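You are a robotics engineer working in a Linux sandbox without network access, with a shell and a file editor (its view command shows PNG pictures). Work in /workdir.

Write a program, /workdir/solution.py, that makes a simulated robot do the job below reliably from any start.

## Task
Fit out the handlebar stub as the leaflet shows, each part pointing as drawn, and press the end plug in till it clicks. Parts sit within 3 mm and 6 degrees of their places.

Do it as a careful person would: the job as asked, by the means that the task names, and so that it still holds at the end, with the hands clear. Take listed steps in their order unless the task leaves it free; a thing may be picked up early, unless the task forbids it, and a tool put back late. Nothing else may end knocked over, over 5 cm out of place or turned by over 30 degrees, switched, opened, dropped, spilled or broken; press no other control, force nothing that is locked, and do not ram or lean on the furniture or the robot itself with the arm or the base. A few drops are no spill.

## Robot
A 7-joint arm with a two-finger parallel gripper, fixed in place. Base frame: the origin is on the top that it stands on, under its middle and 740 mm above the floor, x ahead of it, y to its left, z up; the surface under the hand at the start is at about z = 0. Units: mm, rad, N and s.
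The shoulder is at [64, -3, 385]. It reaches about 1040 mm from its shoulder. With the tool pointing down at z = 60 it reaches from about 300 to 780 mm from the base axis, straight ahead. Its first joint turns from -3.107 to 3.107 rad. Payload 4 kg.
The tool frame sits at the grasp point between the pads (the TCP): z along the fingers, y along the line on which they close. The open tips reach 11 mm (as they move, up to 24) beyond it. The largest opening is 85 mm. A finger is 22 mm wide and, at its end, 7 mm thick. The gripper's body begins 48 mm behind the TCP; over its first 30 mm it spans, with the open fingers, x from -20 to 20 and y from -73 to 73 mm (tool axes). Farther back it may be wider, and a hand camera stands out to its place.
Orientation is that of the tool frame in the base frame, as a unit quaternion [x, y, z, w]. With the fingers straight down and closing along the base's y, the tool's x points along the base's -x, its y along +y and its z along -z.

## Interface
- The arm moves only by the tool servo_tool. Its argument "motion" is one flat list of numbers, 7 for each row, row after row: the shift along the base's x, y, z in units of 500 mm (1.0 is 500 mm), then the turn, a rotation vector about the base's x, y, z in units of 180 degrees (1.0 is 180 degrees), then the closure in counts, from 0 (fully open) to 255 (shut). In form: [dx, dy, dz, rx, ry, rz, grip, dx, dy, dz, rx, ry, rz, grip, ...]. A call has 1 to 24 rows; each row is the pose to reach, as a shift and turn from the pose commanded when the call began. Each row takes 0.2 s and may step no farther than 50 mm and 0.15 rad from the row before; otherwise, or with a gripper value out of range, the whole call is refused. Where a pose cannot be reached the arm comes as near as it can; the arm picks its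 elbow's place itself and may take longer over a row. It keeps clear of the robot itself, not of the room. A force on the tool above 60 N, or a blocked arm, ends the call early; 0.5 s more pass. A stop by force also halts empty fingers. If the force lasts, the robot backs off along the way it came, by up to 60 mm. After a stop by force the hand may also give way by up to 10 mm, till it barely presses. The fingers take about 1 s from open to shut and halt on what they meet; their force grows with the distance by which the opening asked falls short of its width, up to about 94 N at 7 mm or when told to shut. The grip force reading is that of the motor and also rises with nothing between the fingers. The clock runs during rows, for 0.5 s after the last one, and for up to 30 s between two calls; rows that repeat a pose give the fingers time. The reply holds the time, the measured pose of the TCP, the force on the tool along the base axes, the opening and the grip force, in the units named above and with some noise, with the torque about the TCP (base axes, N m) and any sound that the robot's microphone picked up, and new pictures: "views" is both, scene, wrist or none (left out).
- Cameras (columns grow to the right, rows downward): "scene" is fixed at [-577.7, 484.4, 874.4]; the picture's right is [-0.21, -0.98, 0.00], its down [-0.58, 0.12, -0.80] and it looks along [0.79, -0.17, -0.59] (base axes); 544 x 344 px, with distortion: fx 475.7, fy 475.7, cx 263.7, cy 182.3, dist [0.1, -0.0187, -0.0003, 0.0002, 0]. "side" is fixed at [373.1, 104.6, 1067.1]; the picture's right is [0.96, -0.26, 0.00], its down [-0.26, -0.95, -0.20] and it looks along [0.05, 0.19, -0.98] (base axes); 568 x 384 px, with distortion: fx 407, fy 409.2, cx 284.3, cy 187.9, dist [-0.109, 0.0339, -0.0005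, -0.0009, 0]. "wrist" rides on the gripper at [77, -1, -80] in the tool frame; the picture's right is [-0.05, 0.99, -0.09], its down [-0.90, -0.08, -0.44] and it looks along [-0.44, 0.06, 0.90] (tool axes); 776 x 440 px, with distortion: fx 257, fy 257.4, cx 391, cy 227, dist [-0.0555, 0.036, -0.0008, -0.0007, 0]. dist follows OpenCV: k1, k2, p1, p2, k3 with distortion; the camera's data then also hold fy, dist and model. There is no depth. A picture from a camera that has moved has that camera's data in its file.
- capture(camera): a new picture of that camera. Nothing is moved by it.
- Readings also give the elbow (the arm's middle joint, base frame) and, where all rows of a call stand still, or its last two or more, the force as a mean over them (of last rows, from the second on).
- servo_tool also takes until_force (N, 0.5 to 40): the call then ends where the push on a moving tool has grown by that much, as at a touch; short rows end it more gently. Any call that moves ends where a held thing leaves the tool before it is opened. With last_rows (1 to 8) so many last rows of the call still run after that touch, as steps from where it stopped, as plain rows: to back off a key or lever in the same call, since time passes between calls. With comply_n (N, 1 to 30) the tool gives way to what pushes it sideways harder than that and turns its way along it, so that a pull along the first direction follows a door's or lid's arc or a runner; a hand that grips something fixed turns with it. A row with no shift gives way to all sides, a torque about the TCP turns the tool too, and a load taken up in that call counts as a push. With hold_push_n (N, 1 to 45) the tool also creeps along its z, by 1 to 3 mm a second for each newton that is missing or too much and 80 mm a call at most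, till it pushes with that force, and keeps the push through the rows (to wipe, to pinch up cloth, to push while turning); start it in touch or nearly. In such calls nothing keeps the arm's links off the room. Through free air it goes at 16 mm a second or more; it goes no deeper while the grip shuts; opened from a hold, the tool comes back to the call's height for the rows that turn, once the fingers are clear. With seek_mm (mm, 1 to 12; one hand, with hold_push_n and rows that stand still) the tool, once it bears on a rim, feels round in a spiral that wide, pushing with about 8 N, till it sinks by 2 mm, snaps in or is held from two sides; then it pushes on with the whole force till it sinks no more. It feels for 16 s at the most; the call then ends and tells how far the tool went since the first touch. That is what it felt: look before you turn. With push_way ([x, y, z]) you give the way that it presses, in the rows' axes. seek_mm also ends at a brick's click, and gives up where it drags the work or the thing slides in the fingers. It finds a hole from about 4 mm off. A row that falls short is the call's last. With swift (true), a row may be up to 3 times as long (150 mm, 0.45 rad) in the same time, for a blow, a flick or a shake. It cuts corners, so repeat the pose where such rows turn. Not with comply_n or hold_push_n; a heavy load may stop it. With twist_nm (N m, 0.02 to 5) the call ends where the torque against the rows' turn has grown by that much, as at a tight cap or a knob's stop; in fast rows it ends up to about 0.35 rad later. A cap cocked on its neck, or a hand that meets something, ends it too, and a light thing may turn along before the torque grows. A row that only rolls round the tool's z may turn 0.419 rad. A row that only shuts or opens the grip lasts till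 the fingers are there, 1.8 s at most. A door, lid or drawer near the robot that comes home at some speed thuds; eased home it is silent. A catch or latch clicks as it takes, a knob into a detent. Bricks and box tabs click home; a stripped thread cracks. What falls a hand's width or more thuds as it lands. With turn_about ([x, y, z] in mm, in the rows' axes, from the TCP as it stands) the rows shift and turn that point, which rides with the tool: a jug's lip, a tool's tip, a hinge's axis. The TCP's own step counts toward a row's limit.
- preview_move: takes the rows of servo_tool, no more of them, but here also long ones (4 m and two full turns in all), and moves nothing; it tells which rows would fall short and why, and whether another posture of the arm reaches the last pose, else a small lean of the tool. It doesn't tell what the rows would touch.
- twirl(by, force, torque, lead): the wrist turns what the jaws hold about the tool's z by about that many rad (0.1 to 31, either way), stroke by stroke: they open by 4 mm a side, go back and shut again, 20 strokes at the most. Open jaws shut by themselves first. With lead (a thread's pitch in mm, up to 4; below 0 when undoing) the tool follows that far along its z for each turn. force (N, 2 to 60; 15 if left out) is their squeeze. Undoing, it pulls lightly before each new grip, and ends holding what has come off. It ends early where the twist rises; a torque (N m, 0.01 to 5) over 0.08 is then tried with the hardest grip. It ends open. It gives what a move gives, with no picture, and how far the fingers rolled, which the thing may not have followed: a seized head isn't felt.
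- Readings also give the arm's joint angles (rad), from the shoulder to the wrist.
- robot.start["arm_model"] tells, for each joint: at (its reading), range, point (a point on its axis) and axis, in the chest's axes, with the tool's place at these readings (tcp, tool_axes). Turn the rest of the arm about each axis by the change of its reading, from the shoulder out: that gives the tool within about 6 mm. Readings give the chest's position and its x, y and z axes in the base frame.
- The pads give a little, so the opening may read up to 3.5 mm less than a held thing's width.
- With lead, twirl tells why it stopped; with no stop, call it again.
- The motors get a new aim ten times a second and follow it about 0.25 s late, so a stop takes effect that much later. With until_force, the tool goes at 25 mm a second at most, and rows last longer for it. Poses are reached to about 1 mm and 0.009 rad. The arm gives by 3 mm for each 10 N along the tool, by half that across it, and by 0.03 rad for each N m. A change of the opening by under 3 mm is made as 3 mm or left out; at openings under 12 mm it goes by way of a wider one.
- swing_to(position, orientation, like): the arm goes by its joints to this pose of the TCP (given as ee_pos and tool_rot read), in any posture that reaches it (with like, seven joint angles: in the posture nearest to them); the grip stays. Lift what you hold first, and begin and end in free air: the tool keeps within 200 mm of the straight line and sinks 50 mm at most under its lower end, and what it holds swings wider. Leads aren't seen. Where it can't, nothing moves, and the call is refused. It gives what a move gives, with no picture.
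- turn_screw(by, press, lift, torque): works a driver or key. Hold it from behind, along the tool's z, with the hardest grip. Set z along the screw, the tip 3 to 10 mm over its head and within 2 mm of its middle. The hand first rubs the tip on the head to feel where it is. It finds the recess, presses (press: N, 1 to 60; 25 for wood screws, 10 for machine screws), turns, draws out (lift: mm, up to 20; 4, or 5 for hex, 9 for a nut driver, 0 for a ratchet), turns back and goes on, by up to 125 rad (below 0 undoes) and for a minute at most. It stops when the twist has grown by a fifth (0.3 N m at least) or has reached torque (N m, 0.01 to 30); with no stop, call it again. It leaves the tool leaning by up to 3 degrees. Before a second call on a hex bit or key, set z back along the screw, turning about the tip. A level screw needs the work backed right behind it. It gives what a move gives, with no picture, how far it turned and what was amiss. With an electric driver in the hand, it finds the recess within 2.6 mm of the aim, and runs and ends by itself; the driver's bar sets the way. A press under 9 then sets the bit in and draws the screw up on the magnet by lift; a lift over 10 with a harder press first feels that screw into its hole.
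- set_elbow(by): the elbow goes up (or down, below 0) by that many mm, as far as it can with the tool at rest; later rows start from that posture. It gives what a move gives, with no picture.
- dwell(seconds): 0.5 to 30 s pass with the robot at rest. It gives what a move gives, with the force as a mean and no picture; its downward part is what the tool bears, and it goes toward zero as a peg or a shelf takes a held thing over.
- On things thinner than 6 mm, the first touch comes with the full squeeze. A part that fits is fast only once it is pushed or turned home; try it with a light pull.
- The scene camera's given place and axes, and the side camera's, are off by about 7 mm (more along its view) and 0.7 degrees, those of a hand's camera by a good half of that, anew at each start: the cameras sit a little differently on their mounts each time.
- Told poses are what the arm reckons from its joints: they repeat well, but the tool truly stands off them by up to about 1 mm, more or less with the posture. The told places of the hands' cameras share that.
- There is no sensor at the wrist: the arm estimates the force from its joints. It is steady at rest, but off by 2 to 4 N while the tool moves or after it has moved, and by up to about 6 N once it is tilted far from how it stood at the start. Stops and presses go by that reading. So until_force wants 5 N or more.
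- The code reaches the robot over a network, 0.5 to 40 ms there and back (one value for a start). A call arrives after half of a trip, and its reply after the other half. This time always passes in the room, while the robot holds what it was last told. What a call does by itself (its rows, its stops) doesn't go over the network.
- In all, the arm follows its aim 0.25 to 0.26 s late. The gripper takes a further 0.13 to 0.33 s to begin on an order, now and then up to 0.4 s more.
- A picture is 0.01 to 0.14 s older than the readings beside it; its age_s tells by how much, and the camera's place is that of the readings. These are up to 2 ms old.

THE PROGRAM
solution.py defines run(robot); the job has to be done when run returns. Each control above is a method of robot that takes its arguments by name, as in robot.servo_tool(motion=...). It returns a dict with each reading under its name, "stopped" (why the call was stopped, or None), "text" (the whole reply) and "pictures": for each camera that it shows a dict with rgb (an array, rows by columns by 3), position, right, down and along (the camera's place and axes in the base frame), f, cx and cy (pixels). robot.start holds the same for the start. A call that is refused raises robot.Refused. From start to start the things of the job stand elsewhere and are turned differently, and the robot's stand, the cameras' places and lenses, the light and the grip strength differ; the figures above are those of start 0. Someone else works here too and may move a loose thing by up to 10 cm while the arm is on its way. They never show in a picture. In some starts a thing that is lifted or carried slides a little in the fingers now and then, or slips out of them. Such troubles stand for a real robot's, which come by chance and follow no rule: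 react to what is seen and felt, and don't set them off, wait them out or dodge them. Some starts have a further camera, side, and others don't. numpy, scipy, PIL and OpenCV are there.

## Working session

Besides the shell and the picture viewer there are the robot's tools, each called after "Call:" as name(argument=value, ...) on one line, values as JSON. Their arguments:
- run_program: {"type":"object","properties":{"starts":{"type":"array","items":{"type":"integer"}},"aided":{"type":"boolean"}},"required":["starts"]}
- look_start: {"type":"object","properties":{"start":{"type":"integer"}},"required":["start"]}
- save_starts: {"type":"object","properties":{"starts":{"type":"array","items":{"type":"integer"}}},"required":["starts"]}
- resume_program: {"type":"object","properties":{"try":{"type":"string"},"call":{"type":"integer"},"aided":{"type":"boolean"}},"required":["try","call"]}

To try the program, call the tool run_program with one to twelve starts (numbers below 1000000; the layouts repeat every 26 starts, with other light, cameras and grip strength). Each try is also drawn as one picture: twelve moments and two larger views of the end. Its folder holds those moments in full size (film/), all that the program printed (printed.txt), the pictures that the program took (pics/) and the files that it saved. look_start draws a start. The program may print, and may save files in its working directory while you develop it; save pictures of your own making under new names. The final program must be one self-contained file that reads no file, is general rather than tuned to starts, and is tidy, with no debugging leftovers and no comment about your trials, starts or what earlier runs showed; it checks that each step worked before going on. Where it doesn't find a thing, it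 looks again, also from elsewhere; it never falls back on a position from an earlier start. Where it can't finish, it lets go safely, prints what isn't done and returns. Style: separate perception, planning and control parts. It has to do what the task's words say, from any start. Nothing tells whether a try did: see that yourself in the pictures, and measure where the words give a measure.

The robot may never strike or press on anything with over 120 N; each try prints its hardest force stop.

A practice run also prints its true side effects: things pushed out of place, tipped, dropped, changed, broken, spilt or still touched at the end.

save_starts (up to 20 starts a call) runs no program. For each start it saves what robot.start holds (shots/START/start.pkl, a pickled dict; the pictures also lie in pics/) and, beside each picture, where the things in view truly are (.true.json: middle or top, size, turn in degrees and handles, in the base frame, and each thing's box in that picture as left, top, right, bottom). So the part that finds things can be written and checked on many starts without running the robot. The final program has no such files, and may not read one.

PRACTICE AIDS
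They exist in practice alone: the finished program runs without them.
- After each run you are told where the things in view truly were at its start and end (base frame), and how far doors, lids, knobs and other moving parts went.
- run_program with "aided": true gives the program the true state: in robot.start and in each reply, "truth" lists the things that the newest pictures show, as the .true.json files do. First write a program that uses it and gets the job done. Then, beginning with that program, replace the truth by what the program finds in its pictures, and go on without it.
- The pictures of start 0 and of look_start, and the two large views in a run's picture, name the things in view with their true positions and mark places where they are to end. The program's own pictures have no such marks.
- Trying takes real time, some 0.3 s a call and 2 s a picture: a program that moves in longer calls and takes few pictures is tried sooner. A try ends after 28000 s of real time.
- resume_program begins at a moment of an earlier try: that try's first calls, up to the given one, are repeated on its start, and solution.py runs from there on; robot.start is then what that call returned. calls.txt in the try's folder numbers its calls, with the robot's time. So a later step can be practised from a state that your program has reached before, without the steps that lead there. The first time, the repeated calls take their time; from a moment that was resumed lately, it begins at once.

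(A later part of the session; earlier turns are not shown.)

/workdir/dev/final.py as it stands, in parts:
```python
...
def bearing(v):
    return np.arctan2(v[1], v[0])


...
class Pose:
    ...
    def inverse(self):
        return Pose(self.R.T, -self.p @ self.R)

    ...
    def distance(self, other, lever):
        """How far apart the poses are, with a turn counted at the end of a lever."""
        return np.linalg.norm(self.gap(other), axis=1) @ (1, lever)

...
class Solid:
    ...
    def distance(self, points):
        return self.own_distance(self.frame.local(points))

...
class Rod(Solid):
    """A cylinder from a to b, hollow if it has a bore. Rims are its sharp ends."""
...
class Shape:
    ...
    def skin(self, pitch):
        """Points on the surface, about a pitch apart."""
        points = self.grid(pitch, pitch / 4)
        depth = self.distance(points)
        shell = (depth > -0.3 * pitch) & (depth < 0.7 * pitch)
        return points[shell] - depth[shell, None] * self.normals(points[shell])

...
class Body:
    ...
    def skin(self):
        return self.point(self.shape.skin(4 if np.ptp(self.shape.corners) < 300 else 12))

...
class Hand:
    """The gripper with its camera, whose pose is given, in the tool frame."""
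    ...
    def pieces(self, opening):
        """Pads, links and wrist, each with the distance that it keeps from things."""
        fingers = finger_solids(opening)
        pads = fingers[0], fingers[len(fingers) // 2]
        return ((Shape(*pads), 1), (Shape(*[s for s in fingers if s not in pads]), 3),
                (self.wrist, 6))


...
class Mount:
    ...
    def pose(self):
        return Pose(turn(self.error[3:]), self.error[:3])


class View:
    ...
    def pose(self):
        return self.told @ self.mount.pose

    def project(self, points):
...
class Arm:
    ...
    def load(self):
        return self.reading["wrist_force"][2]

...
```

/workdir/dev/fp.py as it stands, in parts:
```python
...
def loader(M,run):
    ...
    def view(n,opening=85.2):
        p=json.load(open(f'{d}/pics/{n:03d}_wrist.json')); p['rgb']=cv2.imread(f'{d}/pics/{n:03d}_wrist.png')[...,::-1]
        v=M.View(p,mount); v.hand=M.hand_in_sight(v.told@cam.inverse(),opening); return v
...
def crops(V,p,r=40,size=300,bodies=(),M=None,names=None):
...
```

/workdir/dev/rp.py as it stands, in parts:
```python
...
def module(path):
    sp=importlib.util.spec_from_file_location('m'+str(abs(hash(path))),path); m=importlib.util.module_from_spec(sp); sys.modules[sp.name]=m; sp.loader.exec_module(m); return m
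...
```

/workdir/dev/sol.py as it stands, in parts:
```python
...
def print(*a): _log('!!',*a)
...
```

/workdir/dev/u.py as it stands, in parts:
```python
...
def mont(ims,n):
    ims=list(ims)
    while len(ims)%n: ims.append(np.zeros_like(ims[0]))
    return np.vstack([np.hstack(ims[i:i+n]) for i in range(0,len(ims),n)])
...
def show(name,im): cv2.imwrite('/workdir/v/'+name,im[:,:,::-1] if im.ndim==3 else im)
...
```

```bash
cd /workdir && cat src/e_relief.py && sed -n 316,396p src/h_plan.py; cat dev/rp.py | head -40; cat dev/t100.py
```

```text
class Relief:
    """A height map round the stub. Room is free where the bare top was seen through it."""

    PITCH, LAYER, SLOPE = 6, 10, 3

    def __init__(self, stub_foot):
        span = np.arange(-540, 541, self.PITCH)
        self.cells = lattice(span, span, np.arange(0, 300, self.LAYER)) + stub_foot
        self.places = self.cells[:, :, 0]
        self.free = np.zeros(self.cells.shape[:3], bool)
        self.nearby = np.linalg.norm(self.places - stub_foot, axis=2) < 430

    def carve(self, view, palette):
        bare = ndimage.binary_opening((palette.read(view)[1] > 0.5) & ~view.mask([]), iterations=2)
        patches = ndimage.label(bare)[0]
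        bare &= np.bincount(patches.ravel())[patches] > 2500
        unknown = ~self.free[:, :, 0]
        self.free[unknown] |= sample(np.float32(bare), view.project(self.cells[unknown])) > 0.9

    def index(self, points):
        steps = np.rint((points[..., :2] - self.places[0, 0, :2]) / self.PITCH).astype(int)
        return tuple(np.moveaxis(np.clip(steps, 0, len(self.places) - 1), -1, 0))

    def depth_in(self, region):
        return ndimage.distance_transform_edt(region, self.PITCH)

    @property
    def top(self):
        """Where the top is, with the small things that stand on it."""
        return self.depth_in(self.depth_in(~self.free[:, :, 0]) < 75) > 75

    def heights(self, bodies):
        """How high all but the given bodies may rise. Large things nearby slope away
        like the leaflet; farther off they may be walls."""
        clear = ndimage.minimum_filter1d(self.free, 5, origin=-2, mode="nearest")
        heights = np.where(clear.any(2), clear.argmax(2) * self.LAYER, 600.0) * ~self.free[:, :, 0]
        ramp = 12 + self.SLOPE * self.depth_in(~self.top)
        heights = np.where(~self.top & self.nearby, np.minimum(heights, ramp), heights)
        others = np.ones(heights.shape, bool)
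        for body in bodies:
            others[self.index(body.skin)] = False
        heights[self.depth_in(others) < 13] = 0
        heights *= ndimage.binary_opening(heights > 0, np.ones((4, 4)))
        return np.where(heights > 0, heights + self.places[0, 0, 2], -np.inf)

    BLOCKED = 4.0

    def __init__(self, scene, hand, kinematics, shunned=(), tight=False):
        self.scene, self.hand, self.kinematics, self.shunned = scene, hand, kinematics, shunned
        margin = ndimage.minimum_filter if tight else ndimage.maximum_filter
        self.heights = margin(scene.relief.heights(scene.bodies()), 3)
        self.scale, self.swing_level = scene.stub.scale, scene.tube_top[2] + 70
        self.clearing_cost, self.reserved, self.known_sites = self.BLOCKED if tight else 1.8, [], {}

    def way_up(self, tool, body, straight, aside):
        """Poses from the tool's up to the swing level, or None if some are out of reach."""
        poses = [tool] + ([tool.shifted(aside + 50 * Z)] if aside.any() else [])
        rise = self.swing_level - min(body.bottom, tool.p[2] - 22)
        high = tool.shifted(aside + rise * Z)
        if not self.kinematics.reaches(high):
            poses.append(tool.shifted(aside + straight * Z))
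        poses.append(self.kinematics.drawn_in(high))
        return poses if all(map(self.kinematics.reaches, poses)) else None

    def arm_strain(self, postures):
        """The most strain in the postures; over 1 if the forearm nears the stub."""
        strain = 0
        for joints in postures:
            forearm = Rod("white", *self.kinematics.forward(joints)[1][[3, 5]], 75)
            strain = max(strain, self.kinematics.strain(joints),
                         2 * (forearm.distance(self.scene.tube_top) < 0))
        return strain

    def over_relief(self, poses, opening):
        """Whether the hand stays above the top and what isn't modelled on it."""
        for shape, distance in self.hand.pieces(round(opening)):
            if poses[0](shape.corners)[:, 2].min() < self.scene.level + distance - 0.5:
                return False
            for pose in poses:
                points = pose(shape.skin(10))
                if (points[:, 2] < self.heights[self.scene.relief.index(points)]).any():
                    return False
        return True

    def clearance(self, poses, opening, body, carried=None):
        """The spare room between a body and the hand, with what it carries, on its way."""
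        shifts = np.vstack([np.linspace(a.p, b.p, 2 + int(np.linalg.norm(b.p - a.p) / 7))
                            for a, b in zip(poses, poses[1:])]) - poses[0].p
        pieces = [(Body(shape, poses[0]), d) for shape, d in self.hand.pieces(round(opening))]
        room = 20.0
        for piece, distance in pieces + ([(carried, None)] if carried else []):
            corners = piece.corners
            low, high = corners.min(0) + shifts.min(0) - 25, corners.max(0) + shifts.max(0) + 25
            points = body.skin[np.all((body.skin > low) & (body.skin < high), 1)]
            if len(points):
                if piece is carried:
                    distance = min(0, piece.shape.gap(piece.own(points)) - 4)
                passing = shifts[shifts[:, 2] <= points[:, 2].max() - low[2]]
                swept = piece.own((points - passing[:, None]).reshape(-1, 3))
                room = min(room, piece.shape.gap(swept) * piece.scale - distance)
        return room

    def access(self, part, body, grasp, on_stub=False, aslant=False):
        """The best way to a part's body in a grasp, or None. A leaning hand comes from
        above if it can or is to go along the tube, else along its fingers; aslant, it
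        prefers that."""
        tool = body.pose @ grasp.tool
        if not self.kinematics.reaches(tool) or any(tool.distance(p, 100) < 40 for p in self.shunned):
            return None
        straight = self.scene.tube_top[2] + 30 - body.bottom if on_stub else 60
        asides = [0 * Z]
        if tool.R[2, 2] > -0.97 and (aslant or not on_stub):
            asides.append(-50 * heading(bearing(tool.R[:, 2])))
        for aside in asides[::-1] if aslant else asides:
            poses = self.way_up(tool, body, straight, aside)
            if not poses:
                continue
            strain = self.arm_strain(self.kinematics.postures(
                Pose(tool.R, p) for p in np.linspace(poses[-1].p, tool.p, 4)))
            if strain <= 1 and (grasp.in_bore or self.clearance([tool, tool], grasp.width + 4, body) > -0.5):
                found = None
                for spare in (9,) if on_stub or grasp.in_bore else (18, 9):
                    option = Access(body, grasp, grasp.width + spare, poses,
                                    strain + 0.3 * aside.any() + 0.2 * (spare < 18), [])
                    found = cheapest([found, self.checked(option, part, on_stub)])
"""offline replay of a recorded try"""
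import sys,glob,pickle,importlib.util; sys.path.insert(0,'/workdir/dev')
import numpy as np, cv2
from u import mont,show
def rundir(r):
    return sorted(glob.glob(f'/workdir/runs/*_start{r}'))[-1] if str(r).isdigit() else '/workdir/runs/'+r
def module(path):
    sp=importlib.util.spec_from_file_location('m'+str(abs(hash(path))),path); m=importlib.util.module_from_spec(sp); sys.modules[sp.name]=m; sp.loader.exec_module(m); return m
def full(r):
    r=dict(r); r['pictures']={k:dict(p,rgb=cv2.imdecode(p['rgb'],1)) for k,p in r['pictures'].items()}; return r
class End(BaseException): pass
class Replay:
    class Refused(Exception): pass
    def __init__(s,rec,upto): s.rec=rec; s.i=0; s.upto=upto; s.start=full(rec[0][2])
    def __getattr__(s,name):
        def f(**k):
            s.i+=1
            if s.i>s.upto or s.i>=len(s.rec): raise End
            n,kk,r=s.rec[s.i]; assert n==name,(s.i,n,name)
            if isinstance(r,str): raise s.Refused(r)
            return full(r)
        return f
def replay(r,upto=1e9,new=False):
    d=rundir(r); M=module('/workdir/dev/sol.py' if new else d+'/solution.py'); rec=pickle.load(open(d+'/rec.pkl','rb'))
    job=M.Job(M._Proxy(Replay(rec,upto)))
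    try: job.run()
    except End: pass
    return M,job
def cached(M,s):
    D=pickle.load(open(f'/tmp/sc{s}.pkl','rb')); job=M.Job(type('R',(),{'start':D['start']})); B=lambda sh,a:M.Body(sh,M.Pose(*a[:2]),a[2])
    sc=job.scene=M.Scene.__new__(M.Scene); sc.stub=B(M.STUB,D['stub']); sc.parts=[M.Part(k,B(k.shape,a)) for k,a in zip(M.LEAFLET_ORDER,D['parts'])]; sc.stack=[]; sc.lost_at=[]
    sc.relief=M.Relief(D['foot']); sc.relief.free=D['free']; job.hand=M.Hand(M.Pose(*D['cam'])); return job
from fp import *
M=module('/workdir/dev/final.py'); job,N,view=loader(M,'085_start78'); sc=scene(M,job,N,view)
for p in sc.parts[:-1]: sc.stack.append(p); p.body=sc.seat(p)
plug=sc.parts[-1]; plug.body=None
B=lambda b: b and (b.middle.round(1),b.pose.R[2].round(2),round(b.bottom,1))
ims=[]
for S,A in (([611,614,617,620],[627,629,631,633]),([639,642,645,648],[655,657,659,661]),([666,670,673,676],[683,685,687,689]),([694,697,700,704],[711,713,715,717])):
    V=[view(n) for n in S]; plug.body=None; sc.find_missing(V); print(S,B(plug.body),plug.body and round(sc.search_for(plug,V).merit(plug.body),2))
    mv=job.planner().next_move([plug]); print(mv and (mv.purpose,mv.picking.opening,mv.picking.grasp.width))
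    vs=[]
    for n in A:
        v=view(n,44.3); ok=sc.follow(plug,[v],M.LYING,earlier=vs); vs.append(v); print(' ',n,ok,B(plug.body),round(M.support(plug.body,[v],sc.bodies(plug)),2))
        ims+=crops([v],plug.body.middle,r=30*203/np.linalg.norm(v.pose.p-plug.body.middle),bodies=[plug.body],M=M,names=[n])
    if not ok: plug.missed_at+=(plug.body.middle,); plug.close_views=(v,)
show('a.jpg',mont(ims,4))
```

```bash
cd /workdir && python - <<'E'
import json,glob
for f in glob.glob('shots/95/pics/*.true.json'):
    d=json.load(open(f))
    d=d if isinstance(d,list) else d.get('things',d)
    print(f,[ (t.get('name'),t.get('turn')) for t in d] if isinstance(d,list) else list(d)[:20])
E
cat > dev/t110.py <<'E'
from fp import *
M=module('/workdir/dev/final.py'); job,N,view=loader(M,'093_start95')
v=view(N[0]); hand=M.Hand(v.hand.pose.inverse()@v.pose)
nut=M.Rod("black",(229,257,100),(229,257,117),14); wheel=M.Rod("black",(229,257,50),(229,257,92),32)
T={int(l.split()[0]):l.split()[1] for l in open('/workdir/runs/093_start95/calls.txt')}
for n in N:
    t=view(n).hand.pose
    pts=np.vstack([t(s.skin(5)) for s,_ in hand.pieces(45)])
    d=min(nut.distance(pts).min(),wheel.distance(pts).min())
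    if d<70: print(n,T.get(n),t.p.round(),t.R[:,2].round(2),t.R[:,0].round(2),round(d))
E
cd dev && python t110.py
```

```text
shots/95/pics/000_wrist.true.json [('gear shifter', None), ('brake lever', None), ('brass bell', None), ('lock ring', None), ('rubber grip', None), ('lock ring', None), ('blue bar end', None), ('end plug', None)]
shots/95/pics/000_side.true.json [('gear shifter', None), ('brake lever', None), ('brass bell', None), ('lock ring', None), ('rubber grip', None), ('lock ring', None), ('blue bar end', None), ('end plug', None)]
shots/95/pics/000_scene.true.json [('gear shifter', None), ('brake lever', None), ('brass bell', None), ('lock ring', None), ('rubber grip', None), ('lock ring', None), ('blue bar end', None), ('end plug', None)]
943 2393.9 [347. 144.  63.] [ 0.1   0.04 -0.99] [-0.9  -0.41 -0.11] 69
945 2400.4 [347. 144.  23.] [ 0.11  0.06 -0.99] [-0.89 -0.44 -0.12] 60
```

```bash
cd /workdir && python - <<'E'
import json,glob
for s in sorted(int(d.split('/')[1]) for d in glob.glob('shots/*')):
    if s%26!=17: continue
    for f in glob.glob(f'shots/{s}/pics/*.true.json'):
        d=json.load(open(f)); d=d if isinstance(d,list) else d['things']
        print(s,[t for t in d if 'nut' in t['name'] or 'shaft' in t['name']])
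E
ls -d runs/*start69 runs/*start43 runs/*start17
cat > dev/t111.py <<'E'
from fp import *
M=module('/workdir/dev/final.py'); job,N,view=loader(M,'093_start95')
L={int(l.split()[0]):l.split() for l in open('/workdir/runs/093_start95/calls.txt')}
p=np.array([229,257,105.])
good=[]
for n in N:
    v=view(n); c=v.project(p); d=np.linalg.norm(v.pose.p-p)
    if 60<c[0]<716 and 30<c[1]<330 and d<420: good.append((n,round(d)))
print(good)
for n in range(40,75):
    print(L[n],view(n).hand.pose.p.round() if n in N else '',view(n).hand.pose.R[:,0].round(2) if n in N else '')
E
cd dev && python t111.py
```

```text
17 [{'name': 'brass thumb nut', 'centre': [229.0, 257.0, 110.0], 'size': [34.0, 34.0, 17.0], 'yaw': -2.0, 'tilt': 0, 'foot_top_z': [102.0, 118.0], 'box': [338, 101, 358, 124]}, {'name': 'arbor shaft', 'centre': [229.0, 257.0, 60.0], 'size': [23.0, 27.0, 120.0], 'yaw': -2.0, 'tilt': 0, 'foot_top_z': [0.0, 120.0], 'box': [344, 110, 350, 117]}]
17 [{'name': 'brass thumb nut', 'centre': [229.0, 257.0, 110.0], 'size': [34.0, 34.0, 17.0], 'yaw': -2.0, 'tilt': 0, 'foot_top_z': [102.0, 118.0], 'box': [217, 103, 229, 115]}, {'name': 'arbor shaft', 'centre': [229.0, 257.0, 60.0], 'size': [23.0, 27.0, 120.0], 'yaw': -2.0, 'tilt': 0, 'foot_top_z': [0.0, 120.0]}]
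17 [{'name': 'brass thumb nut', 'centre': [229.0, 257.0, 110.0], 'size': [34.0, 34.0, 17.0], 'yaw': -2.0, 'tilt': 0, 'foot_top_z': [102.0, 118.0], 'box': [292, 332, 319, 356]}, {'name': 'arbor shaft', 'centre': [229.0, 257.0, 60.0], 'size': [23.0, 27.0, 120.0], 'yaw': -2.0, 'tilt': 0, 'foot_top_z': [0.0, 120.0], 'box': [301, 339, 310, 347]}]
95 []
95 []
95 []
121 [{'name': 'brass thumb nut', 'centre': [229.0, 258.0, 110.0], 'size': [34.0, 34.0, 17.0], 'yaw': -2.0, 'tilt': 0, 'foot_top_z': [102.0, 118.0], 'box': [309, 91, 336, 118]}, {'name': 'arbor shaft', 'centre': [229.0, 258.0, 60.0], 'size': [23.0, 27.0, 120.0], 'yaw': -2.0, 'tilt': 0, 'foot_top_z': [0.0, 120.0], 'box': [318, 101, 326, 110]}]
121 [{'name': 'brass thumb nut', 'centre': [229.0, 258.0, 110.0], 'size': [34.0, 34.0, 17.0], 'yaw': -2.0, 'tilt': 0, 'foot_top_z': [102.0, 118.0], 'box': [159, 158, 173, 171]}, {'name': 'arbor shaft', 'centre': [229.0, 258.0, 60.0], 'size': [23.0, 27.0, 120.0], 'yaw': -2.0, 'tilt': 0, 'foot_top_z': [0.0, 120.0]}]
121 [{'name': 'brass thumb nut', 'centre': [229.0, 258.0, 110.0], 'size': [34.0, 34.0, 17.0], 'yaw': -2.0, 'tilt': 0, 'foot_top_z': [102.0, 118.0]}, {'name': 'arbor shaft', 'centre': [229.0, 258.0, 60.0], 'size': [23.0, 27.0, 120.0], 'yaw': -2.0, 'tilt': 0, 'foot_top_z': [0.0, 120.0]}]
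runs/008_start17
runs/022_start17
runs/044_start17
runs/060_start43
runs/081_start69
runs/084_start43
[(11, 400), (20, 312), (26, 407), (38, 390), (41, 399), (46, 322), (520, 272), (678, 416), (744, 388), (775, 378), (777, 358), (938, 239)]
['40', '110.3', 's', 'servo_tool']  
['41', '111.0', 's', 'servo_tool'] [438. 120. 319.] [-0.51 -0.85  0.17]
['42', '113.5', 's', 'servo_tool']  
['43', '114.6', 's', 'servo_tool']  
['44', '120.0', 's', 'servo_tool']  
['45', '125.3', 's', 'servo_tool']  
['46', '130.6', 's', 'servo_tool'] [431. 250. 229.] [ 0.5  -0.87 -0.  ]
['47', '134.5', 's', 'servo_tool']  
['48', '135.2', 's', 'servo_tool']  
['49', '137.7', 's', 'servo_tool'] [431. 250. 130.] [ 0.5  -0.87 -0.  ]
['50', '139.3', 's', 'servo_tool']  
['51', '143.6', 's', 'servo_tool'] [431. 250.  69.] [ 0.5  -0.87 -0.  ]
['52', '148.6', 's', 'swing_to']  
['53', '151.5', 's', 'swing_to']  
['54', '154.3', 's', 'swing_to'] [431. 250.  30.] [ 0.5  -0.87 -0.  ]
['55', '155.4', 's', 'servo_tool']  
['56', '156.6', 's', 'servo_tool']  
['57', '157.3', 's', 'servo_tool']  
['58', '159.2', 's', 'servo_tool']  
['59', '159.9', 's', 'servo_tool']  
['60', '164.1', 's', 'servo_tool']  
['61', '164.8', 's', 'servo_tool']  
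['62', '167.9', 's', 'servo_tool']  
['63', '168.6', 's', 'servo_tool']  
['64', '170.8', 's', 'servo_tool']  
['65', '171.9', 's', 'servo_tool']  
['66', '177.3', 's', 'servo_tool']  
['67', '182.6', 's', 'servo_tool']  
['68', '187.9', 's', 'servo_tool']  
['69', '188.6', 's', 'servo_tool']  
['70', '189.4', 's', 'servo_tool']  
['71', '190.1', 's', 'servo_tool']  
['72', '191.7', 's', 'servo_tool']  
['73', '192.4', 's', 'servo_tool']  
['74', '193.8', 's', 'servo_tool']  
```

```bash
cd /workdir && cat > dev/t112.py <<'E'
from fp import *
import os
for d in sorted(glob.glob('/workdir/runs/0[678]*_start*')):
    if not os.path.exists(d+'/rec.pkl'): continue
    try: rec=pickle.load(open(d+'/rec.pkl','rb'))
    except Exception: continue
    seq=[]
    for i,(n,k,r) in enumerate(rec):
        if isinstance(r,dict):
            for t in r.get('truth') or []:
                if 'thumb nut' in t['name'] and (not seq or seq[-1][1]!=t['yaw']): seq.append((i,t['yaw']))
    if len(seq)>1 or int(d.split('start')[1])%26==17: print(d.split('/')[-1],len(rec),seq)
E
cd dev && python t112.py
cat > t113.py <<'E'
from fp import *
M=module('/workdir/dev/final.py'); job,N,view=loader(M,'093_start95')
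print(json.load(open('/workdir/runs/093_start95/pics/046_wrist.json')).keys())
for n in N:
    t=view(n).hand.pose
    if n<520: print(n,t.p.round().astype(int),round(np.degrees(M.bearing(t.R[:,0]))),round(np.degrees(np.arccos(-t.R[2,2]))),end=' | ')
E
python t113.py
```

```text
060_start43 406 [(0, -2.0)]
063_start54 1212 [(0, 4.0), (520, 3.0)]
081_start69 410 [(0, -2.0)]
084_start43 569 [(0, -2.0)]
dict_keys(['position', 'right', 'down', 'along', 'f', 'cx', 'cy', 'fy', 'dist', 'model', 'age_s'])
11 [410 254 403] 179 6 | 15 [480 305 404] 119 4 | 20 [360 259 319] 179 10 | 23 [508 265 274] 149 1 | 26 [443 397 318] 119 10 | 28 [602 394 319] 59 10 | 31 [533 264 274] 29 1 | 33 [681 255 319] -1 10 | 36 [598 117 318] -61 10 | 38 [521 242 274] -91 1 | 41 [438 120 319] -121 10 | 46 [431 250 229] -60 0 | 49 [431 250 130] -60 0 | 51 [431 250  69] -60 0 | 54 [431 250  30] -60 0 | 76 [776 131 220] 126 25 | 78 [775 130 120] 126 25 | 80 [775 131  61] 126 25 | 83 [775 130  22] 126 25 | 93 [484 258 232] 177 25 | 95 [483 258 214] 178 25 | 98 [483 258 202] 178 25 | 107 [439 257 305] 179 5 | 112 [560 326 305] 59 5 | 116 [558 187 305] -61 5 | 124 [527 174 290] 147 10 | 126 [527 174 190] 147 10 | 128 [527 174 130] 147 10 | 131 [527 174  90] 147 10 | 140 [438 258 305] 179 5 | 144 [560 326 305] 59 5 | 148 [558 187 305] -61 5 | 155 [442 213 323] 158 5 | 158 [534 251 323] 68 4 | 161 [572 160 323] -22 4 | 165 [481 122 323] -112 4 | 174 [625 142 221] 150 20 | 177 [624 142 121] 150 20 | 179 [625 142  60] 150 21 | 181 [625 142  21] 150 21 | 189 [662  90 325] 169 72 | 201 [709 114 290] 120 10 | 203 [723 116 190] 119 10 | 206 [728 116 131] 119 10 | 208 [728 115  91] 119 10 | 218 [439 258 305] 179 5 | 222 [559 326 305] 59 5 | 225 [558 187 305] -61 5 | 232 [588 216 323] 152 4 | 235 [683 246 323] 62 4 |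 238 [713 150 323] -28 4 | 242 [618 121 323] -118 4 | 247 [801 109 219] -12 10 | 249 [807 111 119] -12 10 | 252 [809 111  60] -12 10 | 254 [810 110  20] -12 10 | 264 [439 258 305] 179 5 | 269 [560 326 305] 59 5 | 272 [558 187 305] -61 5 | 278 [703 166 323] 145 4 | 282 [737 169 323] 55 4 | 285 [753  77 323] -35 4 | 288 [720  68 323] -125 4 | 294 [807 -31 220] -34 10 | 296 [818 -31 119] -35 10 | 298 [823 -31  60] -35 10 | 300 [823 -32  20] -35 10 | 317 [723  38 323] 134 4 | 320 [757  35 323] 44 4 | 326 [836 -43 220] -18 15 | 328 [842 -43 120] -18 15 | 330 [845 -44  59] -18 14 | 332 [846 -45  20] -18 13 | 347 [439 258 305] 179 5 | 351 [559 326 305] 60 5 | 354 [558 187 305] -61 5 | 361 [530  38 324] 134 4 | 364 [629  36 323] 44 5 | 369 [528 -61 323] -136 4 | 379 [663  14 290] 159 10 | 381 [663  13 190] 158 10 | 383 [663  13 130] 158 10 | 385 [663  14  90] 159 10 | 393 [439 258 305] 179 5 | 398 [560 326 305] 59 5 | 402 [558 187 305] -61 5 | 408 [590  70 323] 137 4 | 411 [689  74 323] 47 4 | 414 [693 -25 323] -43 4 | 417 [594 -29 323] -133 4 | 427 [679  18 291] 167 10 | 429 [679  18 190] 167 10 | 431 [679  18 131] 167 10 | 433 [679  18  91] 167 10 | 439 [569 254 301] 177 10 | 444 [571 254 301] 176 14 | 446 [572 254 284] 176 14 | 449 [571 254 272] 176 14 | 456 [439 258 306] 179 5 | 460 [559 326 306] 59 5 | 464 [558 187 306] -61 5 | 472 [526 107 230] -178 30 | 474 [525 106 129] -178 30 | 476 [526 106  69] -177 30 | 478 [525 107  29] -178 30 | 491 [439 258 306] 179 5 | 495 [560 326 306] 59 5 | 498 [558 186 306] -61 5 | 504 [444 194 323] 155 4 | 507 [538 228 323] 65 4 | 510 [571 134 323] -25 4 | 513 [478 100 323] -115 4 | 
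```

```bash
cd /workdir/dev && sed -i 's/if n<520/if n>=516/' t113.py && python t113.py | tail -1
cat > t114.py <<'E'
from fp import *
M=module('/workdir/dev/final.py'); job,N,view=loader(M,'093_start95')
S=[20,46,520,775,777,938]
show('a.jpg',mont(crops([view(n) for n in S],(229,257,110),r=35,size=400,names=S),3))
E
python t114.py
```

```text
520 [291  56 225] 18 40 | 522 [291  56 125] 19 39 | 524 [291  56  65] 19 37 | 526 [291  56  26] 19 37 | 533 [508 105  73] 150 46 | 544 [487 117 229] 150 30 | 546 [488 116 129] 150 30 | 548 [488 116  69] 150 30 | 550 [489 116  30] 150 30 | 559 [439 258 306] 179 5 | 563 [560 325 306] 60 5 | 566 [558 187 306] -61 5 | 573 [435 148 324] 149 4 | 576 [531 172 324] 59 4 | 579 [556  77 323] -31 4 | 582 [460  52 323] -120 4 | 586 [563 201 224] -60 5 | 588 [564 201 124] -58 5 | 590 [565 201  63] -55 7 | 592 [566 200  22] -54 12 | 598 [564 200 223] -60 5 | 600 [565 201 123] -60 5 | 602 [564 201  63] -61 5 | 604 [564 200  23] -61 5 | 614 [493 235 324] 158 5 | 617 [584 274 323] 68 4 | 620 [623 183 323] -22 5 | 623 [531 144 323] -112 5 | 629 [585 166 226] -60 25 | 631 [585 166 126] -59 25 | 633 [582 174  66] -56 26 | 635 [563 207  26] -55 31 | 640 [562 209 227] -60 25 | 642 [562 210 127] -60 25 | 644 [562 209  68] -60 25 | 646 [563 210  27] -60 26 | 661 [441 144 323] 149 5 | 664 [537 168 323] 59 4 | 667 [561  72 323] -31 4 | 670 [464  48 323] -121 4 | 676 [511 119 222] -2 30 | 678 [510 119 122] 2 31 | 680 [511 118  62] 3 32 | 682 [512 118  21] 4 33 | 689 [581  58  71] -131 30 | 693 [723 149 276] -75 45 | 703 [710 132 229] -150 30 | 705 [710 131 129] -149 30 | 707 [710 132  69] -149 30 | 709 [711 132  29] -149 30 | 716 [518 226 240] -92 30 | 718 [518 227 223] -92 30 | 721 [519 227 210] -92 30 | 733 [439 258 304] 179 5 | 737 [560 326 304] 59 5 |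 740 [558 187 304] -61 5 | 744 [509 170 277] -96 25 | 747 [510 170 177] -96 25 | 749 [510 180 118] -96 25 | 751 [515 219  77] -97 25 | 754 [515 219  78] -97 25 | 764 [439 258 304] 179 5 | 768 [559 326 304] 59 5 | 771 [558 187 304] -61 5 | 775 [475 355 219] -15 40 | 777 [475 356 119] -15 40 | 779 [475 356  59] -15 40 | 781 [475 355  21] -15 40 | 788 [517 250 231] -107 40 | 790 [517 250 213] -107 40 | 793 [517 250 200] -107 40 | 804 [439 258 303] 179 5 | 808 [560 325 303] 59 5 | 811 [558 187 303] -61 5 | 817 [379 356 301] 170 45 | 819 [379 356 202] 170 45 | 821 [380 356 141] 170 45 | 823 [379 356 102] 170 45 | 825 [379 356 102] 170 45 | 831 [514 264 313] 118 45 | 833 [514 265 296] 117 45 | 836 [514 265 283] 117 46 | 843 [439 258 346] 179 5 | 848 [560 325 346] 59 5 | 851 [558 187 346] -61 5 | 856 [599 305 219] 15 5 | 858 [599 304 119] 15 5 | 860 [599 304  59] 15 5 | 862 [598 304  19] 15 5 | 868 [521 257 229] -2 5 | 870 [520 256 213] -2 5 | 873 [520 257 200] -2 5 | 882 [438 257 303] 179 5 | 886 [560 326 303] 59 5 | 889 [558 187 303] -61 5 | 893 [602 189 219] -115 0 | 895 [602 189 119] -115 0 | 898 [602 189  59] -115 0 | 900 [602 189  19] -115 0 | 911 [518 257 230] -168 0 | 913 [518 256 213] -167 0 | 916 [519 256 200] -167 0 | 923 [439 257 311] 179 5 | 927 [560 326 310] 59 5 | 930 [558 187 310] -61 5 | 938 [347 145 223] -157 5 | 941 [347 144 123] -156 5 | 943 [347 144  63] -155 6 | 945 [347 144  23] -154 7 | 952 [660 137 278] 0 63 | 962 [665 176 323] 147 4 | 965 [731 188 323] 57 4 | 968 [751  94 323] -33 4 | 971 [685  79 323] -123 4 | 978 [716 138 229] 60 0 | 980 [716 138 129] 60 0 | 982 [717 138  69] 60 0 | 984 [717 138  29] 60 0 | 992 [519 256 241] -3 0 | 994 [519 256 223] -3 0 | 997 [519 256 211] -3 0 | 1005 [439 258 303] 179 5 | 1009 [560 326 303] 59 5 | 1013 [558 187 303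] -61 5 | 1028 [438 258 302] 179 5 | 1032 [560 326 303] 59 5 | 1036 [558 187 303] -61 5 | 
```

View /workdir/v/a.jpg

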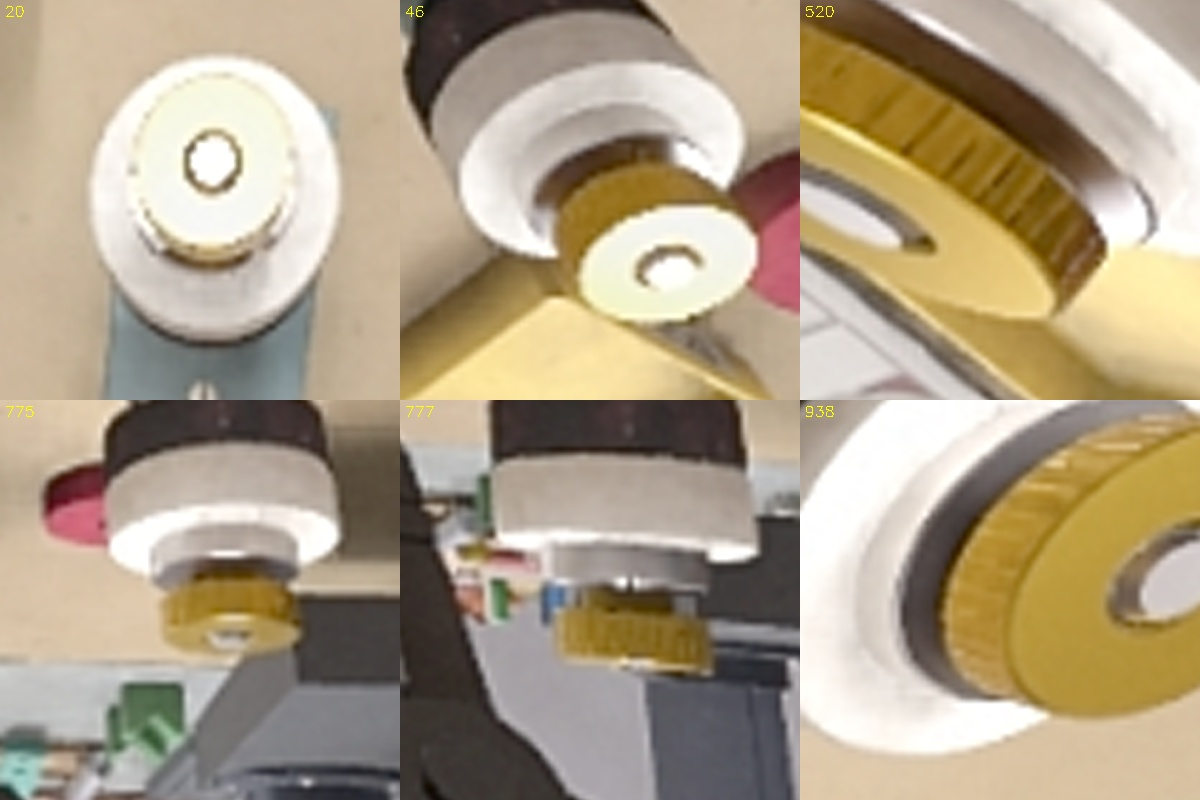

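Call:
run_program(starts=[99,152,153,154])

```text
start 99: the program ran to its end; ended at 1414 s after 556 calls; force stops 0; side effects: none; picture: runs/095_start99/film.png
truly, at the start (base frame, mm): gear shifter middle [512.0, 561.0, 4.0], turned -67.0 degrees; brake lever middle [318.0, 493.0, 53.0], turned 145.0 degrees; brass bell middle [333.0, 592.0, 17.0], turned -93.0 degrees; lock ring middle [556.0, 446.0, 2.0], turned -74.0 degrees; rubber grip middle [359.0, 351.0, 48.0], turned -112.0 degrees; lock ring middle [498.0, 647.0, 2.0], turned -27.0 degrees; blue bar end middle [215.0, 434.0, 9.0], turned 117.0 degrees; end plug middle [477.0, 414.0, 9.0], turned -24.0 degrees; brass thumb nut middle [196.0, 330.0, 105.0], turned 42.0 degrees; clamping flange middle [196.0, 330.0, 93.0], turned 42.0 degrees; felt wheel middle [196.0, 330.0, 79.0], turned 42.0 degrees; worn wheel middle [196.0, 330.0, 61.0], turned 42.0 degrees; arbor leaflet middle [-107.0, 486.0, 120.0], turned 42.0 degrees
truly, at the end (base frame, mm): gear shifter middle [383.0, 511.0, 28.0], turned 43.0 degrees; brake lever middle [422.0, 547.0, 92.0], turned 41.0 degrees; brass bell middle [414.0, 521.0, 74.0], turned 42.0 degrees; lock ring middle [405.0, 531.0, 71.0], turned -152.0 degrees; rubber grip middle [405.0, 532.0, 128.0], turned -76.0 degrees; lock ring middle [405.0, 532.0, 184.0], turned -74.0 degrees; blue bar end middle [441.0, 564.0, 202.0], turned 42.0 degrees; end plug middle [405.0, 532.0, 214.0], turned -59.0 degrees; brass thumb nut middle [196.0, 330.0, 105.0], turned 42.0 degrees; clamping flange middle [196.0, 330.0, 93.0], turned 42.0 degrees; felt wheel middle [196.0, 330.0, 79.0], turned 42.0 degrees; worn wheel middle [196.0, 330.0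, 61.0], turned 42.0 degrees; arbor shaft middle [196.0, 330.0, 59.0], turned 42.0 degrees; handlebar leaflet middle [329.0, 807.0, 120.0], turned 44.0 degrees
Step 2, brake lever: it slid in the fingers.
Step 3, bell: it slid in the fingers.
Step 4, lock ring: it slid in the fingers.
Step 8, end plug: it isn't in the fingers as it was taken.
All parts are fitted and the plug has clicked.

start 152: the program ran to its end; ended at 1395 s after 571 calls; force stops 0; side effects: none; picture: runs/095_start152/film.png
truly, at the start (base frame, mm): gear shifter middle [648.0, 197.0, -3.0], turned -42.0 degrees; brake lever middle [636.0, -39.0, 40.0], turned 163.0 degrees; brass bell middle [644.0, 278.0, 9.0], turned 163.0 degrees; lock ring middle [341.0, 155.0, -5.0], turned 111.0 degrees; rubber grip middle [432.0, 309.0, 36.0], turned 26.0 degrees; lock ring middle [648.0, 123.0, -5.0], turned 33.0 degrees; blue bar end middle [440.0, 94.0, 2.0], turned 122.0 degrees; end plug middle [379.0, 269.0, 2.0], turned -163.0 degrees
truly, at the end (base frame, mm): gear shifter middle [477.0, 193.0, 18.0], turned -6.0 degrees; brake lever middle [524.0, 188.0, 75.0], turned -5.0 degrees; brass bell middle [503.0, 178.0, 59.0], turned -7.0 degrees; lock ring middle [504.0, 190.0, 157.0], turned -15.0 degrees; rubber grip middle [504.0, 190.0, 107.0], turned -38.0 degrees; lock ring middle [504.0, 190.0, 57.0], turned -79.0 degrees; blue bar end middle [547.0, 186.0, 173.0], turned -6.0 degrees; end plug middle [504.0, 190.0, 183.0], turned -71.0 degrees; brass thumb nut middle [215.0, 208.0, 101.0], turned -6.0 degrees; clamping flange middle [215.0, 208.0, 88.0], turned -6.0 degrees; felt wheel middle [215.0, 208.0, 74.0], turned -6.0 degrees; worn wheel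 middle [215.0, 208.0, 56.0], turned -6.0 degrees; arbor shaft middle [215.0, 208.0, 53.0], turned -6.0 degrees; handlebar leaflet middle [729.0, 449.0, 116.0], turned 1.0 degrees
Step 7, bar end: it slipped out of the fingers.
Step 7, bar end: it slid in the fingers.
Step 8, end plug: it slipped out of the fingers.
All parts are fitted and the plug has clicked.

start 153: the program ran to its end; ended at 935 s after 380 calls; force stops 0; side effects: none; picture: runs/095_start153/film.png
truly, at the start (base frame, mm): gear shifter middle [636.0, 398.0, 5.0], turned -4.0 degrees; brake lever middle [514.0, 174.0, 51.0], turned -85.0 degrees; brass bell middle [464.0, 462.0, 18.0], turned -55.0 degrees; lock ring middle [382.0, 395.0, 3.0], turned -177.0 degrees; rubber grip middle [298.0, 392.0, 46.0], turned 113.0 degrees; lock ring middle [314.0, 188.0, 3.0], turned 150.0 degrees; blue bar end middle [599.0, 247.0, 10.0], turned -102.0 degrees; end plug middle [488.0, 294.0, 10.0], turned 139.0 degrees; brass thumb nut middle [141.0, 263.0, 103.0], turned 2.0 degrees; clamping flange middle [141.0, 263.0, 90.0], turned 2.0 degrees; felt wheel middle [141.0, 263.0, 78.0], turned 2.0 degrees; worn wheel middle [141.0, 263.0, 61.0], turned 2.0 degrees; arbor shaft middle [141.0, 263.0, 58.0], turned 2.0 degrees
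truly, at the end (base frame, mm): gear shifter middle [402.0, 282.0, 28.0], turned 2.0 degrees; brake lever middle [451.0, 285.0, 88.0], turned 3.0 degrees; brass bell middle [430.0, 271.0, 71.0], turned 1.0 degrees; lock ring middle [430.0, 284.0, 175.0], turned 169.0 degrees; rubber grip middle [430.0, 283.0, 122.0], turned 2.0 degrees; lock ring middle [430.0, 284.0, 68.0], turned 121.0 degrees; blue bar end middle [476.0, 285.0, 192.0], turned 2.0 degrees; end plug middle [430.0, 284.0, 204.0], turned 21.0 degrees; brass thumb nut middle [141.0, 263.0, 103.0], turned 2.0 degrees; clamping flange middle [141.0, 263.0, 90.0], turned 2.0 degrees; felt wheel middle [141.0, 263.0, 78.0], turned 2.0 degrees; worn wheel middle [141.0, 263.0, 61.0], turned 2.0 degrees; handlebar leaflet middle [549.0, 596.0, 121.0], turned 2.0 degrees
All parts are fitted and the plug has clicked.

start 154: the program ran to its end; ended at 979 s after 402 calls; force stops 0; side effects: none; picture: runs/095_start154/film.png
truly, at the start (base frame, mm): gear shifter middle [640.0, 256.0, 3.0], turned 123.0 degrees; brake lever middle [354.0, 311.0, 52.0], turned 141.0 degrees; brass bell middle [762.0, 280.0, 17.0], turned -48.0 degrees; lock ring middle [568.0, 283.0, 1.0], turned 11.0 degrees; rubber grip middle [636.0, 192.0, 47.0], turned 0.0 degrees; lock ring middle [741.0, 183.0, 1.0], turned -127.0 degrees; blue bar end middle [446.0, 329.0, 9.0], turned -107.0 degrees; end plug middle [415.0, 225.0, 8.0], turned -45.0 degrees; brass thumb nut middle [219.0, 216.0, 100.0], turned -4.0 degrees; clamping flange middle [219.0, 216.0, 88.0], turned -4.0 degrees; felt wheel middle [219.0, 216.0, 75.0], turned -4.0 degrees; arbor leaflet middle [119.0, 541.0, 121.0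], turned -4.0 degrees; worn wheel middle [219.0, 216.0, 58.0], turned -4.0 degrees; arbor shaft middle [219.0, 216.0, 55.0], turned -4.0 degrees
truly, at the end (base frame, mm): gear shifter middle [479.0, 210.0, 27.0], turned -5.0 degrees; brake lever middle [531.0, 206.0, 91.0], turned -6.0 degrees; brass bell middle [508.0, 194.0, 73.0], turned -6.0 degrees; lock ring middle [509.0, 208.0, 183.0], turned -22.0 degrees; rubber grip middle [509.0, 208.0, 126.0], turned -169.0 degrees; lock ring middle [509.0, 208.0, 70.0], turned 77.0 degrees; blue bar end middle [558.0, 204.0, 200.0], turned -4.0 degrees; end plug middle [509.0, 208.0, 213.0], turned 29.0 degrees; brass thumb nut middle [219.0, 216.0, 100.0], turned -4.0 degrees; clamping flange middle [219.0, 216.0, 88.0], turned -4.0 degrees; felt wheel middle [219.0, 216.0, 75.0], turned -4.0 degrees; worn wheel middle [219.0, 216.0, 58.0], turned -4.0 degrees; arbor shaft middle [219.0, 216.0, 55.0], turned -4.0 degrees; handlebar leaflet middle [592.0, 500.0, 121.0], turned -4.0 degrees
Step 8, end plug: things aren't where they were.
All parts are fitted and the plug has clicked.
```

Call:
run_program(starts=[155,156,157,158])

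```text
start 155: the program ran to its end; ended at 926 s after 375 calls; force stops 0; side effects: none; picture: runs/096_start155/film.png
truly, at the start (base frame, mm): gear shifter middle [558.0, 367.0, 6.0], turned -151.0 degrees; brake lever middle [202.0, 390.0, 50.0], turned 147.0 degrees; brass bell middle [549.0, 245.0, 19.0], turned 57.0 degrees; lock ring middle [369.0, 387.0, 4.0], turned 76.0 degrees; rubber grip middle [316.0, 166.0, 46.0], turned 84.0 degrees; lock ring middle [414.0, 291.0, 4.0], turned -122.0 degrees; blue bar end middle [510.0, 128.0, 11.0], turned -3.0 degrees; end plug middle [269.0, 435.0, 11.0], turned -35.0 degrees
truly, at the end (base frame, mm): gear shifter middle [292.0, 281.0, 28.0], turned 2.0 degrees; brake lever middle [340.0, 283.0, 85.0], turned 3.0 degrees; brass bell middle [320.0, 269.0, 69.0], turned 3.0 degrees; lock ring middle [319.0, 282.0, 67.0], turned -157.0 degrees; rubber grip middle [319.0, 282.0, 118.0], turned 61.0 degrees; lock ring middle [320.0, 282.0, 169.0], turned -121.0 degrees; blue bar end middle [364.0, 283.0, 185.0], turned 2.0 degrees; end plug middle [319.0, 282.0, 196.0], turned 27.0 degrees; brass thumb nut middle [30.0, 263.0, 113.0], turned 2.0 degrees; clamping flange middle [30.0, 263.0, 100.0], turned 2.0 degrees; felt wheel middle [30.0, 263.0, 86.0], turned 2.0 degrees; worn wheel middle [30.0, 263.0, 67.0], turned 2.0 degrees; arbor shaft middle [30.0, 263.0, 64.0], turned 2.0 degrees; handlebar leaflet middle [456.0, 605.0, 139.0], turned 2.0 degrees
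All parts are fitted and the plug has clicked.

start 156: the program ran to its end; ended at 1545 s after 563 calls; force stops 0; side effects: stub bell on the floor; picture: runs/096_start156/film.png
truly, at the start (base frame, mm): gear shifter middle [436.0, 219.0, 7.0], turned 64.0 degrees; brake lever middle [479.0, 441.0, 50.0], turned -68.0 degrees; brass bell middle [288.0, 412.0, 19.0], turned -139.0 degrees; lock ring middle [657.0, 321.0, 5.0], turned -64.0 degrees; rubber grip middle [143.0, 333.0, 45.0], turned 31.0 degrees; lock ring middle [538.0, 163.0, 5.0], turned 38.0 degrees; blue bar end middle [617.0, 238.0, 11.0], turned 12.0 degrees; end plug middle [382.0, 394.0, 11.0], turned -112.0 degrees
truly, at the end (base frame, mm): gear shifter middle [344.0, 317.0, 28.0], turned 6.0 degrees; brake lever middle [392.0, 322.0, 84.0], turned 6.0 degrees; brass bell middle [542.0, -571.0, -722.0], turned 151.0 degrees; lock ring middle [657.0, 321.0, 5.0], turned -64.0 degrees; rubber grip middle [143.0, 333.0, 45.0], turned 31.0 degrees; lock ring middle [538.0, 163.0, 5.0], turned 38.0 degrees; blue bar end middle [617.0, 238.0, 11.0], turned 12.0 degrees; end plug middle [382.0, 394.0, 11.0], turned -112.0 degrees; handlebar leaflet middle [461.0, 635.0, 136.0], turned 5.0 degrees
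Step 3, bell: it slipped out of the fingers.
Step 3, bell: it slid in the fingers.
Step 3, bell: it slipped out of the fingers.
Step 3, bell: it slid in the fingers.
Step 3, bell: it slipped out of the fingers.
Step 3, bell: it slid in the fingers.
Step 3, bell: it slipped out of the fingers.
Step 3, bell: the hand has no way to it.
Step 3, bell: the hand has no way to it.
Step 3, bell: things aren't where they were.
Step 3, bell: the hand has no way to it.
Stopped: too many tries failed.
Not done: the bell isn't fitted; the lock ring isn't fitted; the rubber grip isn't fitted; the lock ring isn't fitted; the bar end isn't fitted; the end plug isn't fitted.

start 157: the program ran to its end; ended at 1325 s after 533 calls; force stops 0; side effects: none; picture: runs/096_start157/film.png
truly, at the start (base frame, mm): gear shifter middle [663.0, 272.0, 1.0], turned -134.0 degrees; brake lever middle [784.0, 69.0, 48.0], turned 149.0 degrees; brass bell middle [806.0, 301.0, 14.0], turned -118.0 degrees; lock ring middle [891.0, 297.0, -1.0], turned 90.0 degrees; rubber grip middle [366.0, 122.0, 43.0], turned -175.0 degrees; lock ring middle [453.0, 122.0, -1.0], turned 29.0 degrees; blue bar end middle [636.0, 105.0, 6.0], turned 135.0 degrees; end plug middle [591.0, 349.0, 5.0], turned -20.0 degrees
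truly, at the end (base frame, mm): gear shifter middle [517.0, 240.0, 24.0], turned 1.0 degrees; brake lever middle [567.0, 242.0, 85.0], turned 3.0 degrees; brass bell middle [546.0, 228.0, 68.0], turned 1.0 degrees; lock ring middle [546.0, 241.0, 174.0], turned -179.0 degrees; rubber grip middle [546.0, 241.0, 119.0], turned -147.0 degrees; lock ring middle [546.0, 241.0, 65.0], turned -149.0 degrees; blue bar end middle [593.0, 242.0, 191.0], turned 1.0 degrees; end plug middle [546.0, 241.0, 203.0], turned 177.0 degrees; brass thumb nut middle [256.0, 223.0, 107.0], turned 1.0 degrees; clamping flange middle [256.0, 223.0, 93.0], turned 1.0 degrees; felt wheel middle [256.0, 223.0, 80.0], turned 1.0 degrees; worn wheel middle [256.0, 223.0, 61.0], turned 1.0 degrees; handlebar leaflet middle [655.0, 546.0, 118.0], turned 1.0 degrees
Step 2, brake lever: it slipped out of the fingers.
Step 3, bell: it slid in the fingers.
All parts are fitted and the plug has clicked.

start 158: the program ran to its end; ended at 1624 s after 646 calls; force stops 0; side effects: none; picture: runs/096_start158/film.png
truly, at the start (base frame, mm): gear shifter middle [580.0, 274.0, -2.0], turned -47.0 degrees; brake lever middle [352.0, 162.0, 46.0], turned 43.0 degrees; brass bell middle [717.0, 334.0, 12.0], turned -171.0 degrees; lock ring middle [670.0, 104.0, -4.0], turned 131.0 degrees; rubber grip middle [336.0, 372.0, 41.0], turned -132.0 degrees; lock ring middle [496.0, 321.0, -4.0], turned -14.0 degrees; blue bar end middle [525.0, 144.0, 3.0], turned 110.0 degrees; end plug middle [246.0, 208.0, 3.0], turned -142.0 degrees; brass thumb nut middle [111.0, 275.0, 107.0], turned 4.0 degrees; clamping flange middle [111.0, 275.0, 93.0], turned 4.0 degrees; felt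 wheel middle [111.0, 275.0, 79.0], turned 4.0 degrees; worn wheel middle [111.0, 275.0, 60.0], turned 4.0 degrees; arbor leaflet middle [-29.0, 586.0, 134.0], turned 4.0 degrees; arbor shaft middle [111.0, 275.0, 57.0], turned 4.0 degrees
truly, at the end (base frame, mm): gear shifter middle [371.0, 301.0, 22.0], turned 5.0 degrees; brake lever middle [422.0, 305.0, 84.0], turned 4.0 degrees; brass bell middle [401.0, 290.0, 66.0], turned 5.0 degrees; lock ring middle [400.0, 304.0, 64.0], turned -175.0 degrees; rubber grip middle [400.0, 304.0, 119.0], turned 141.0 degrees; lock ring middle [400.0, 303.0, 174.0], turned -12.0 degrees; blue bar end middle [448.0, 307.0, 191.0], turned 4.0 degrees; end plug middle [400.0, 304.0, 204.0], turned -86.0 degrees; brass thumb nut middle [111.0, 275.0, 107.0], turned 4.0 degrees; clamping flange middle [111.0, 275.0, 93.0], turned 4.0 degrees; felt wheel middle [111.0, 275.0, 79.0], turned 4.0 degrees; worn wheel middle [111.0, 275.0, 60.0], turned 4.0 degrees; arbor shaft middle [111.0, 275.0, 57.0], turned 4.0 degrees; handlebar leaflet middle [583.0, 604.0, 134.0], turned -2.0 degrees
Step 2, brake lever: it slid in the fingers.
Step 4, lock ring: it slipped out of the fingers.
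Step 4, lock ring: it slipped out of the fingers.
Step 5, rubber grip: the arm didn't reach a pose.
Step 8, end plug: it slipped out of the fingers.
Step 8, end plug: it slipped out of the fingers.
Step 8, end plug: it slipped out of the fingers.
All parts are fitted and the plug has clicked.
```

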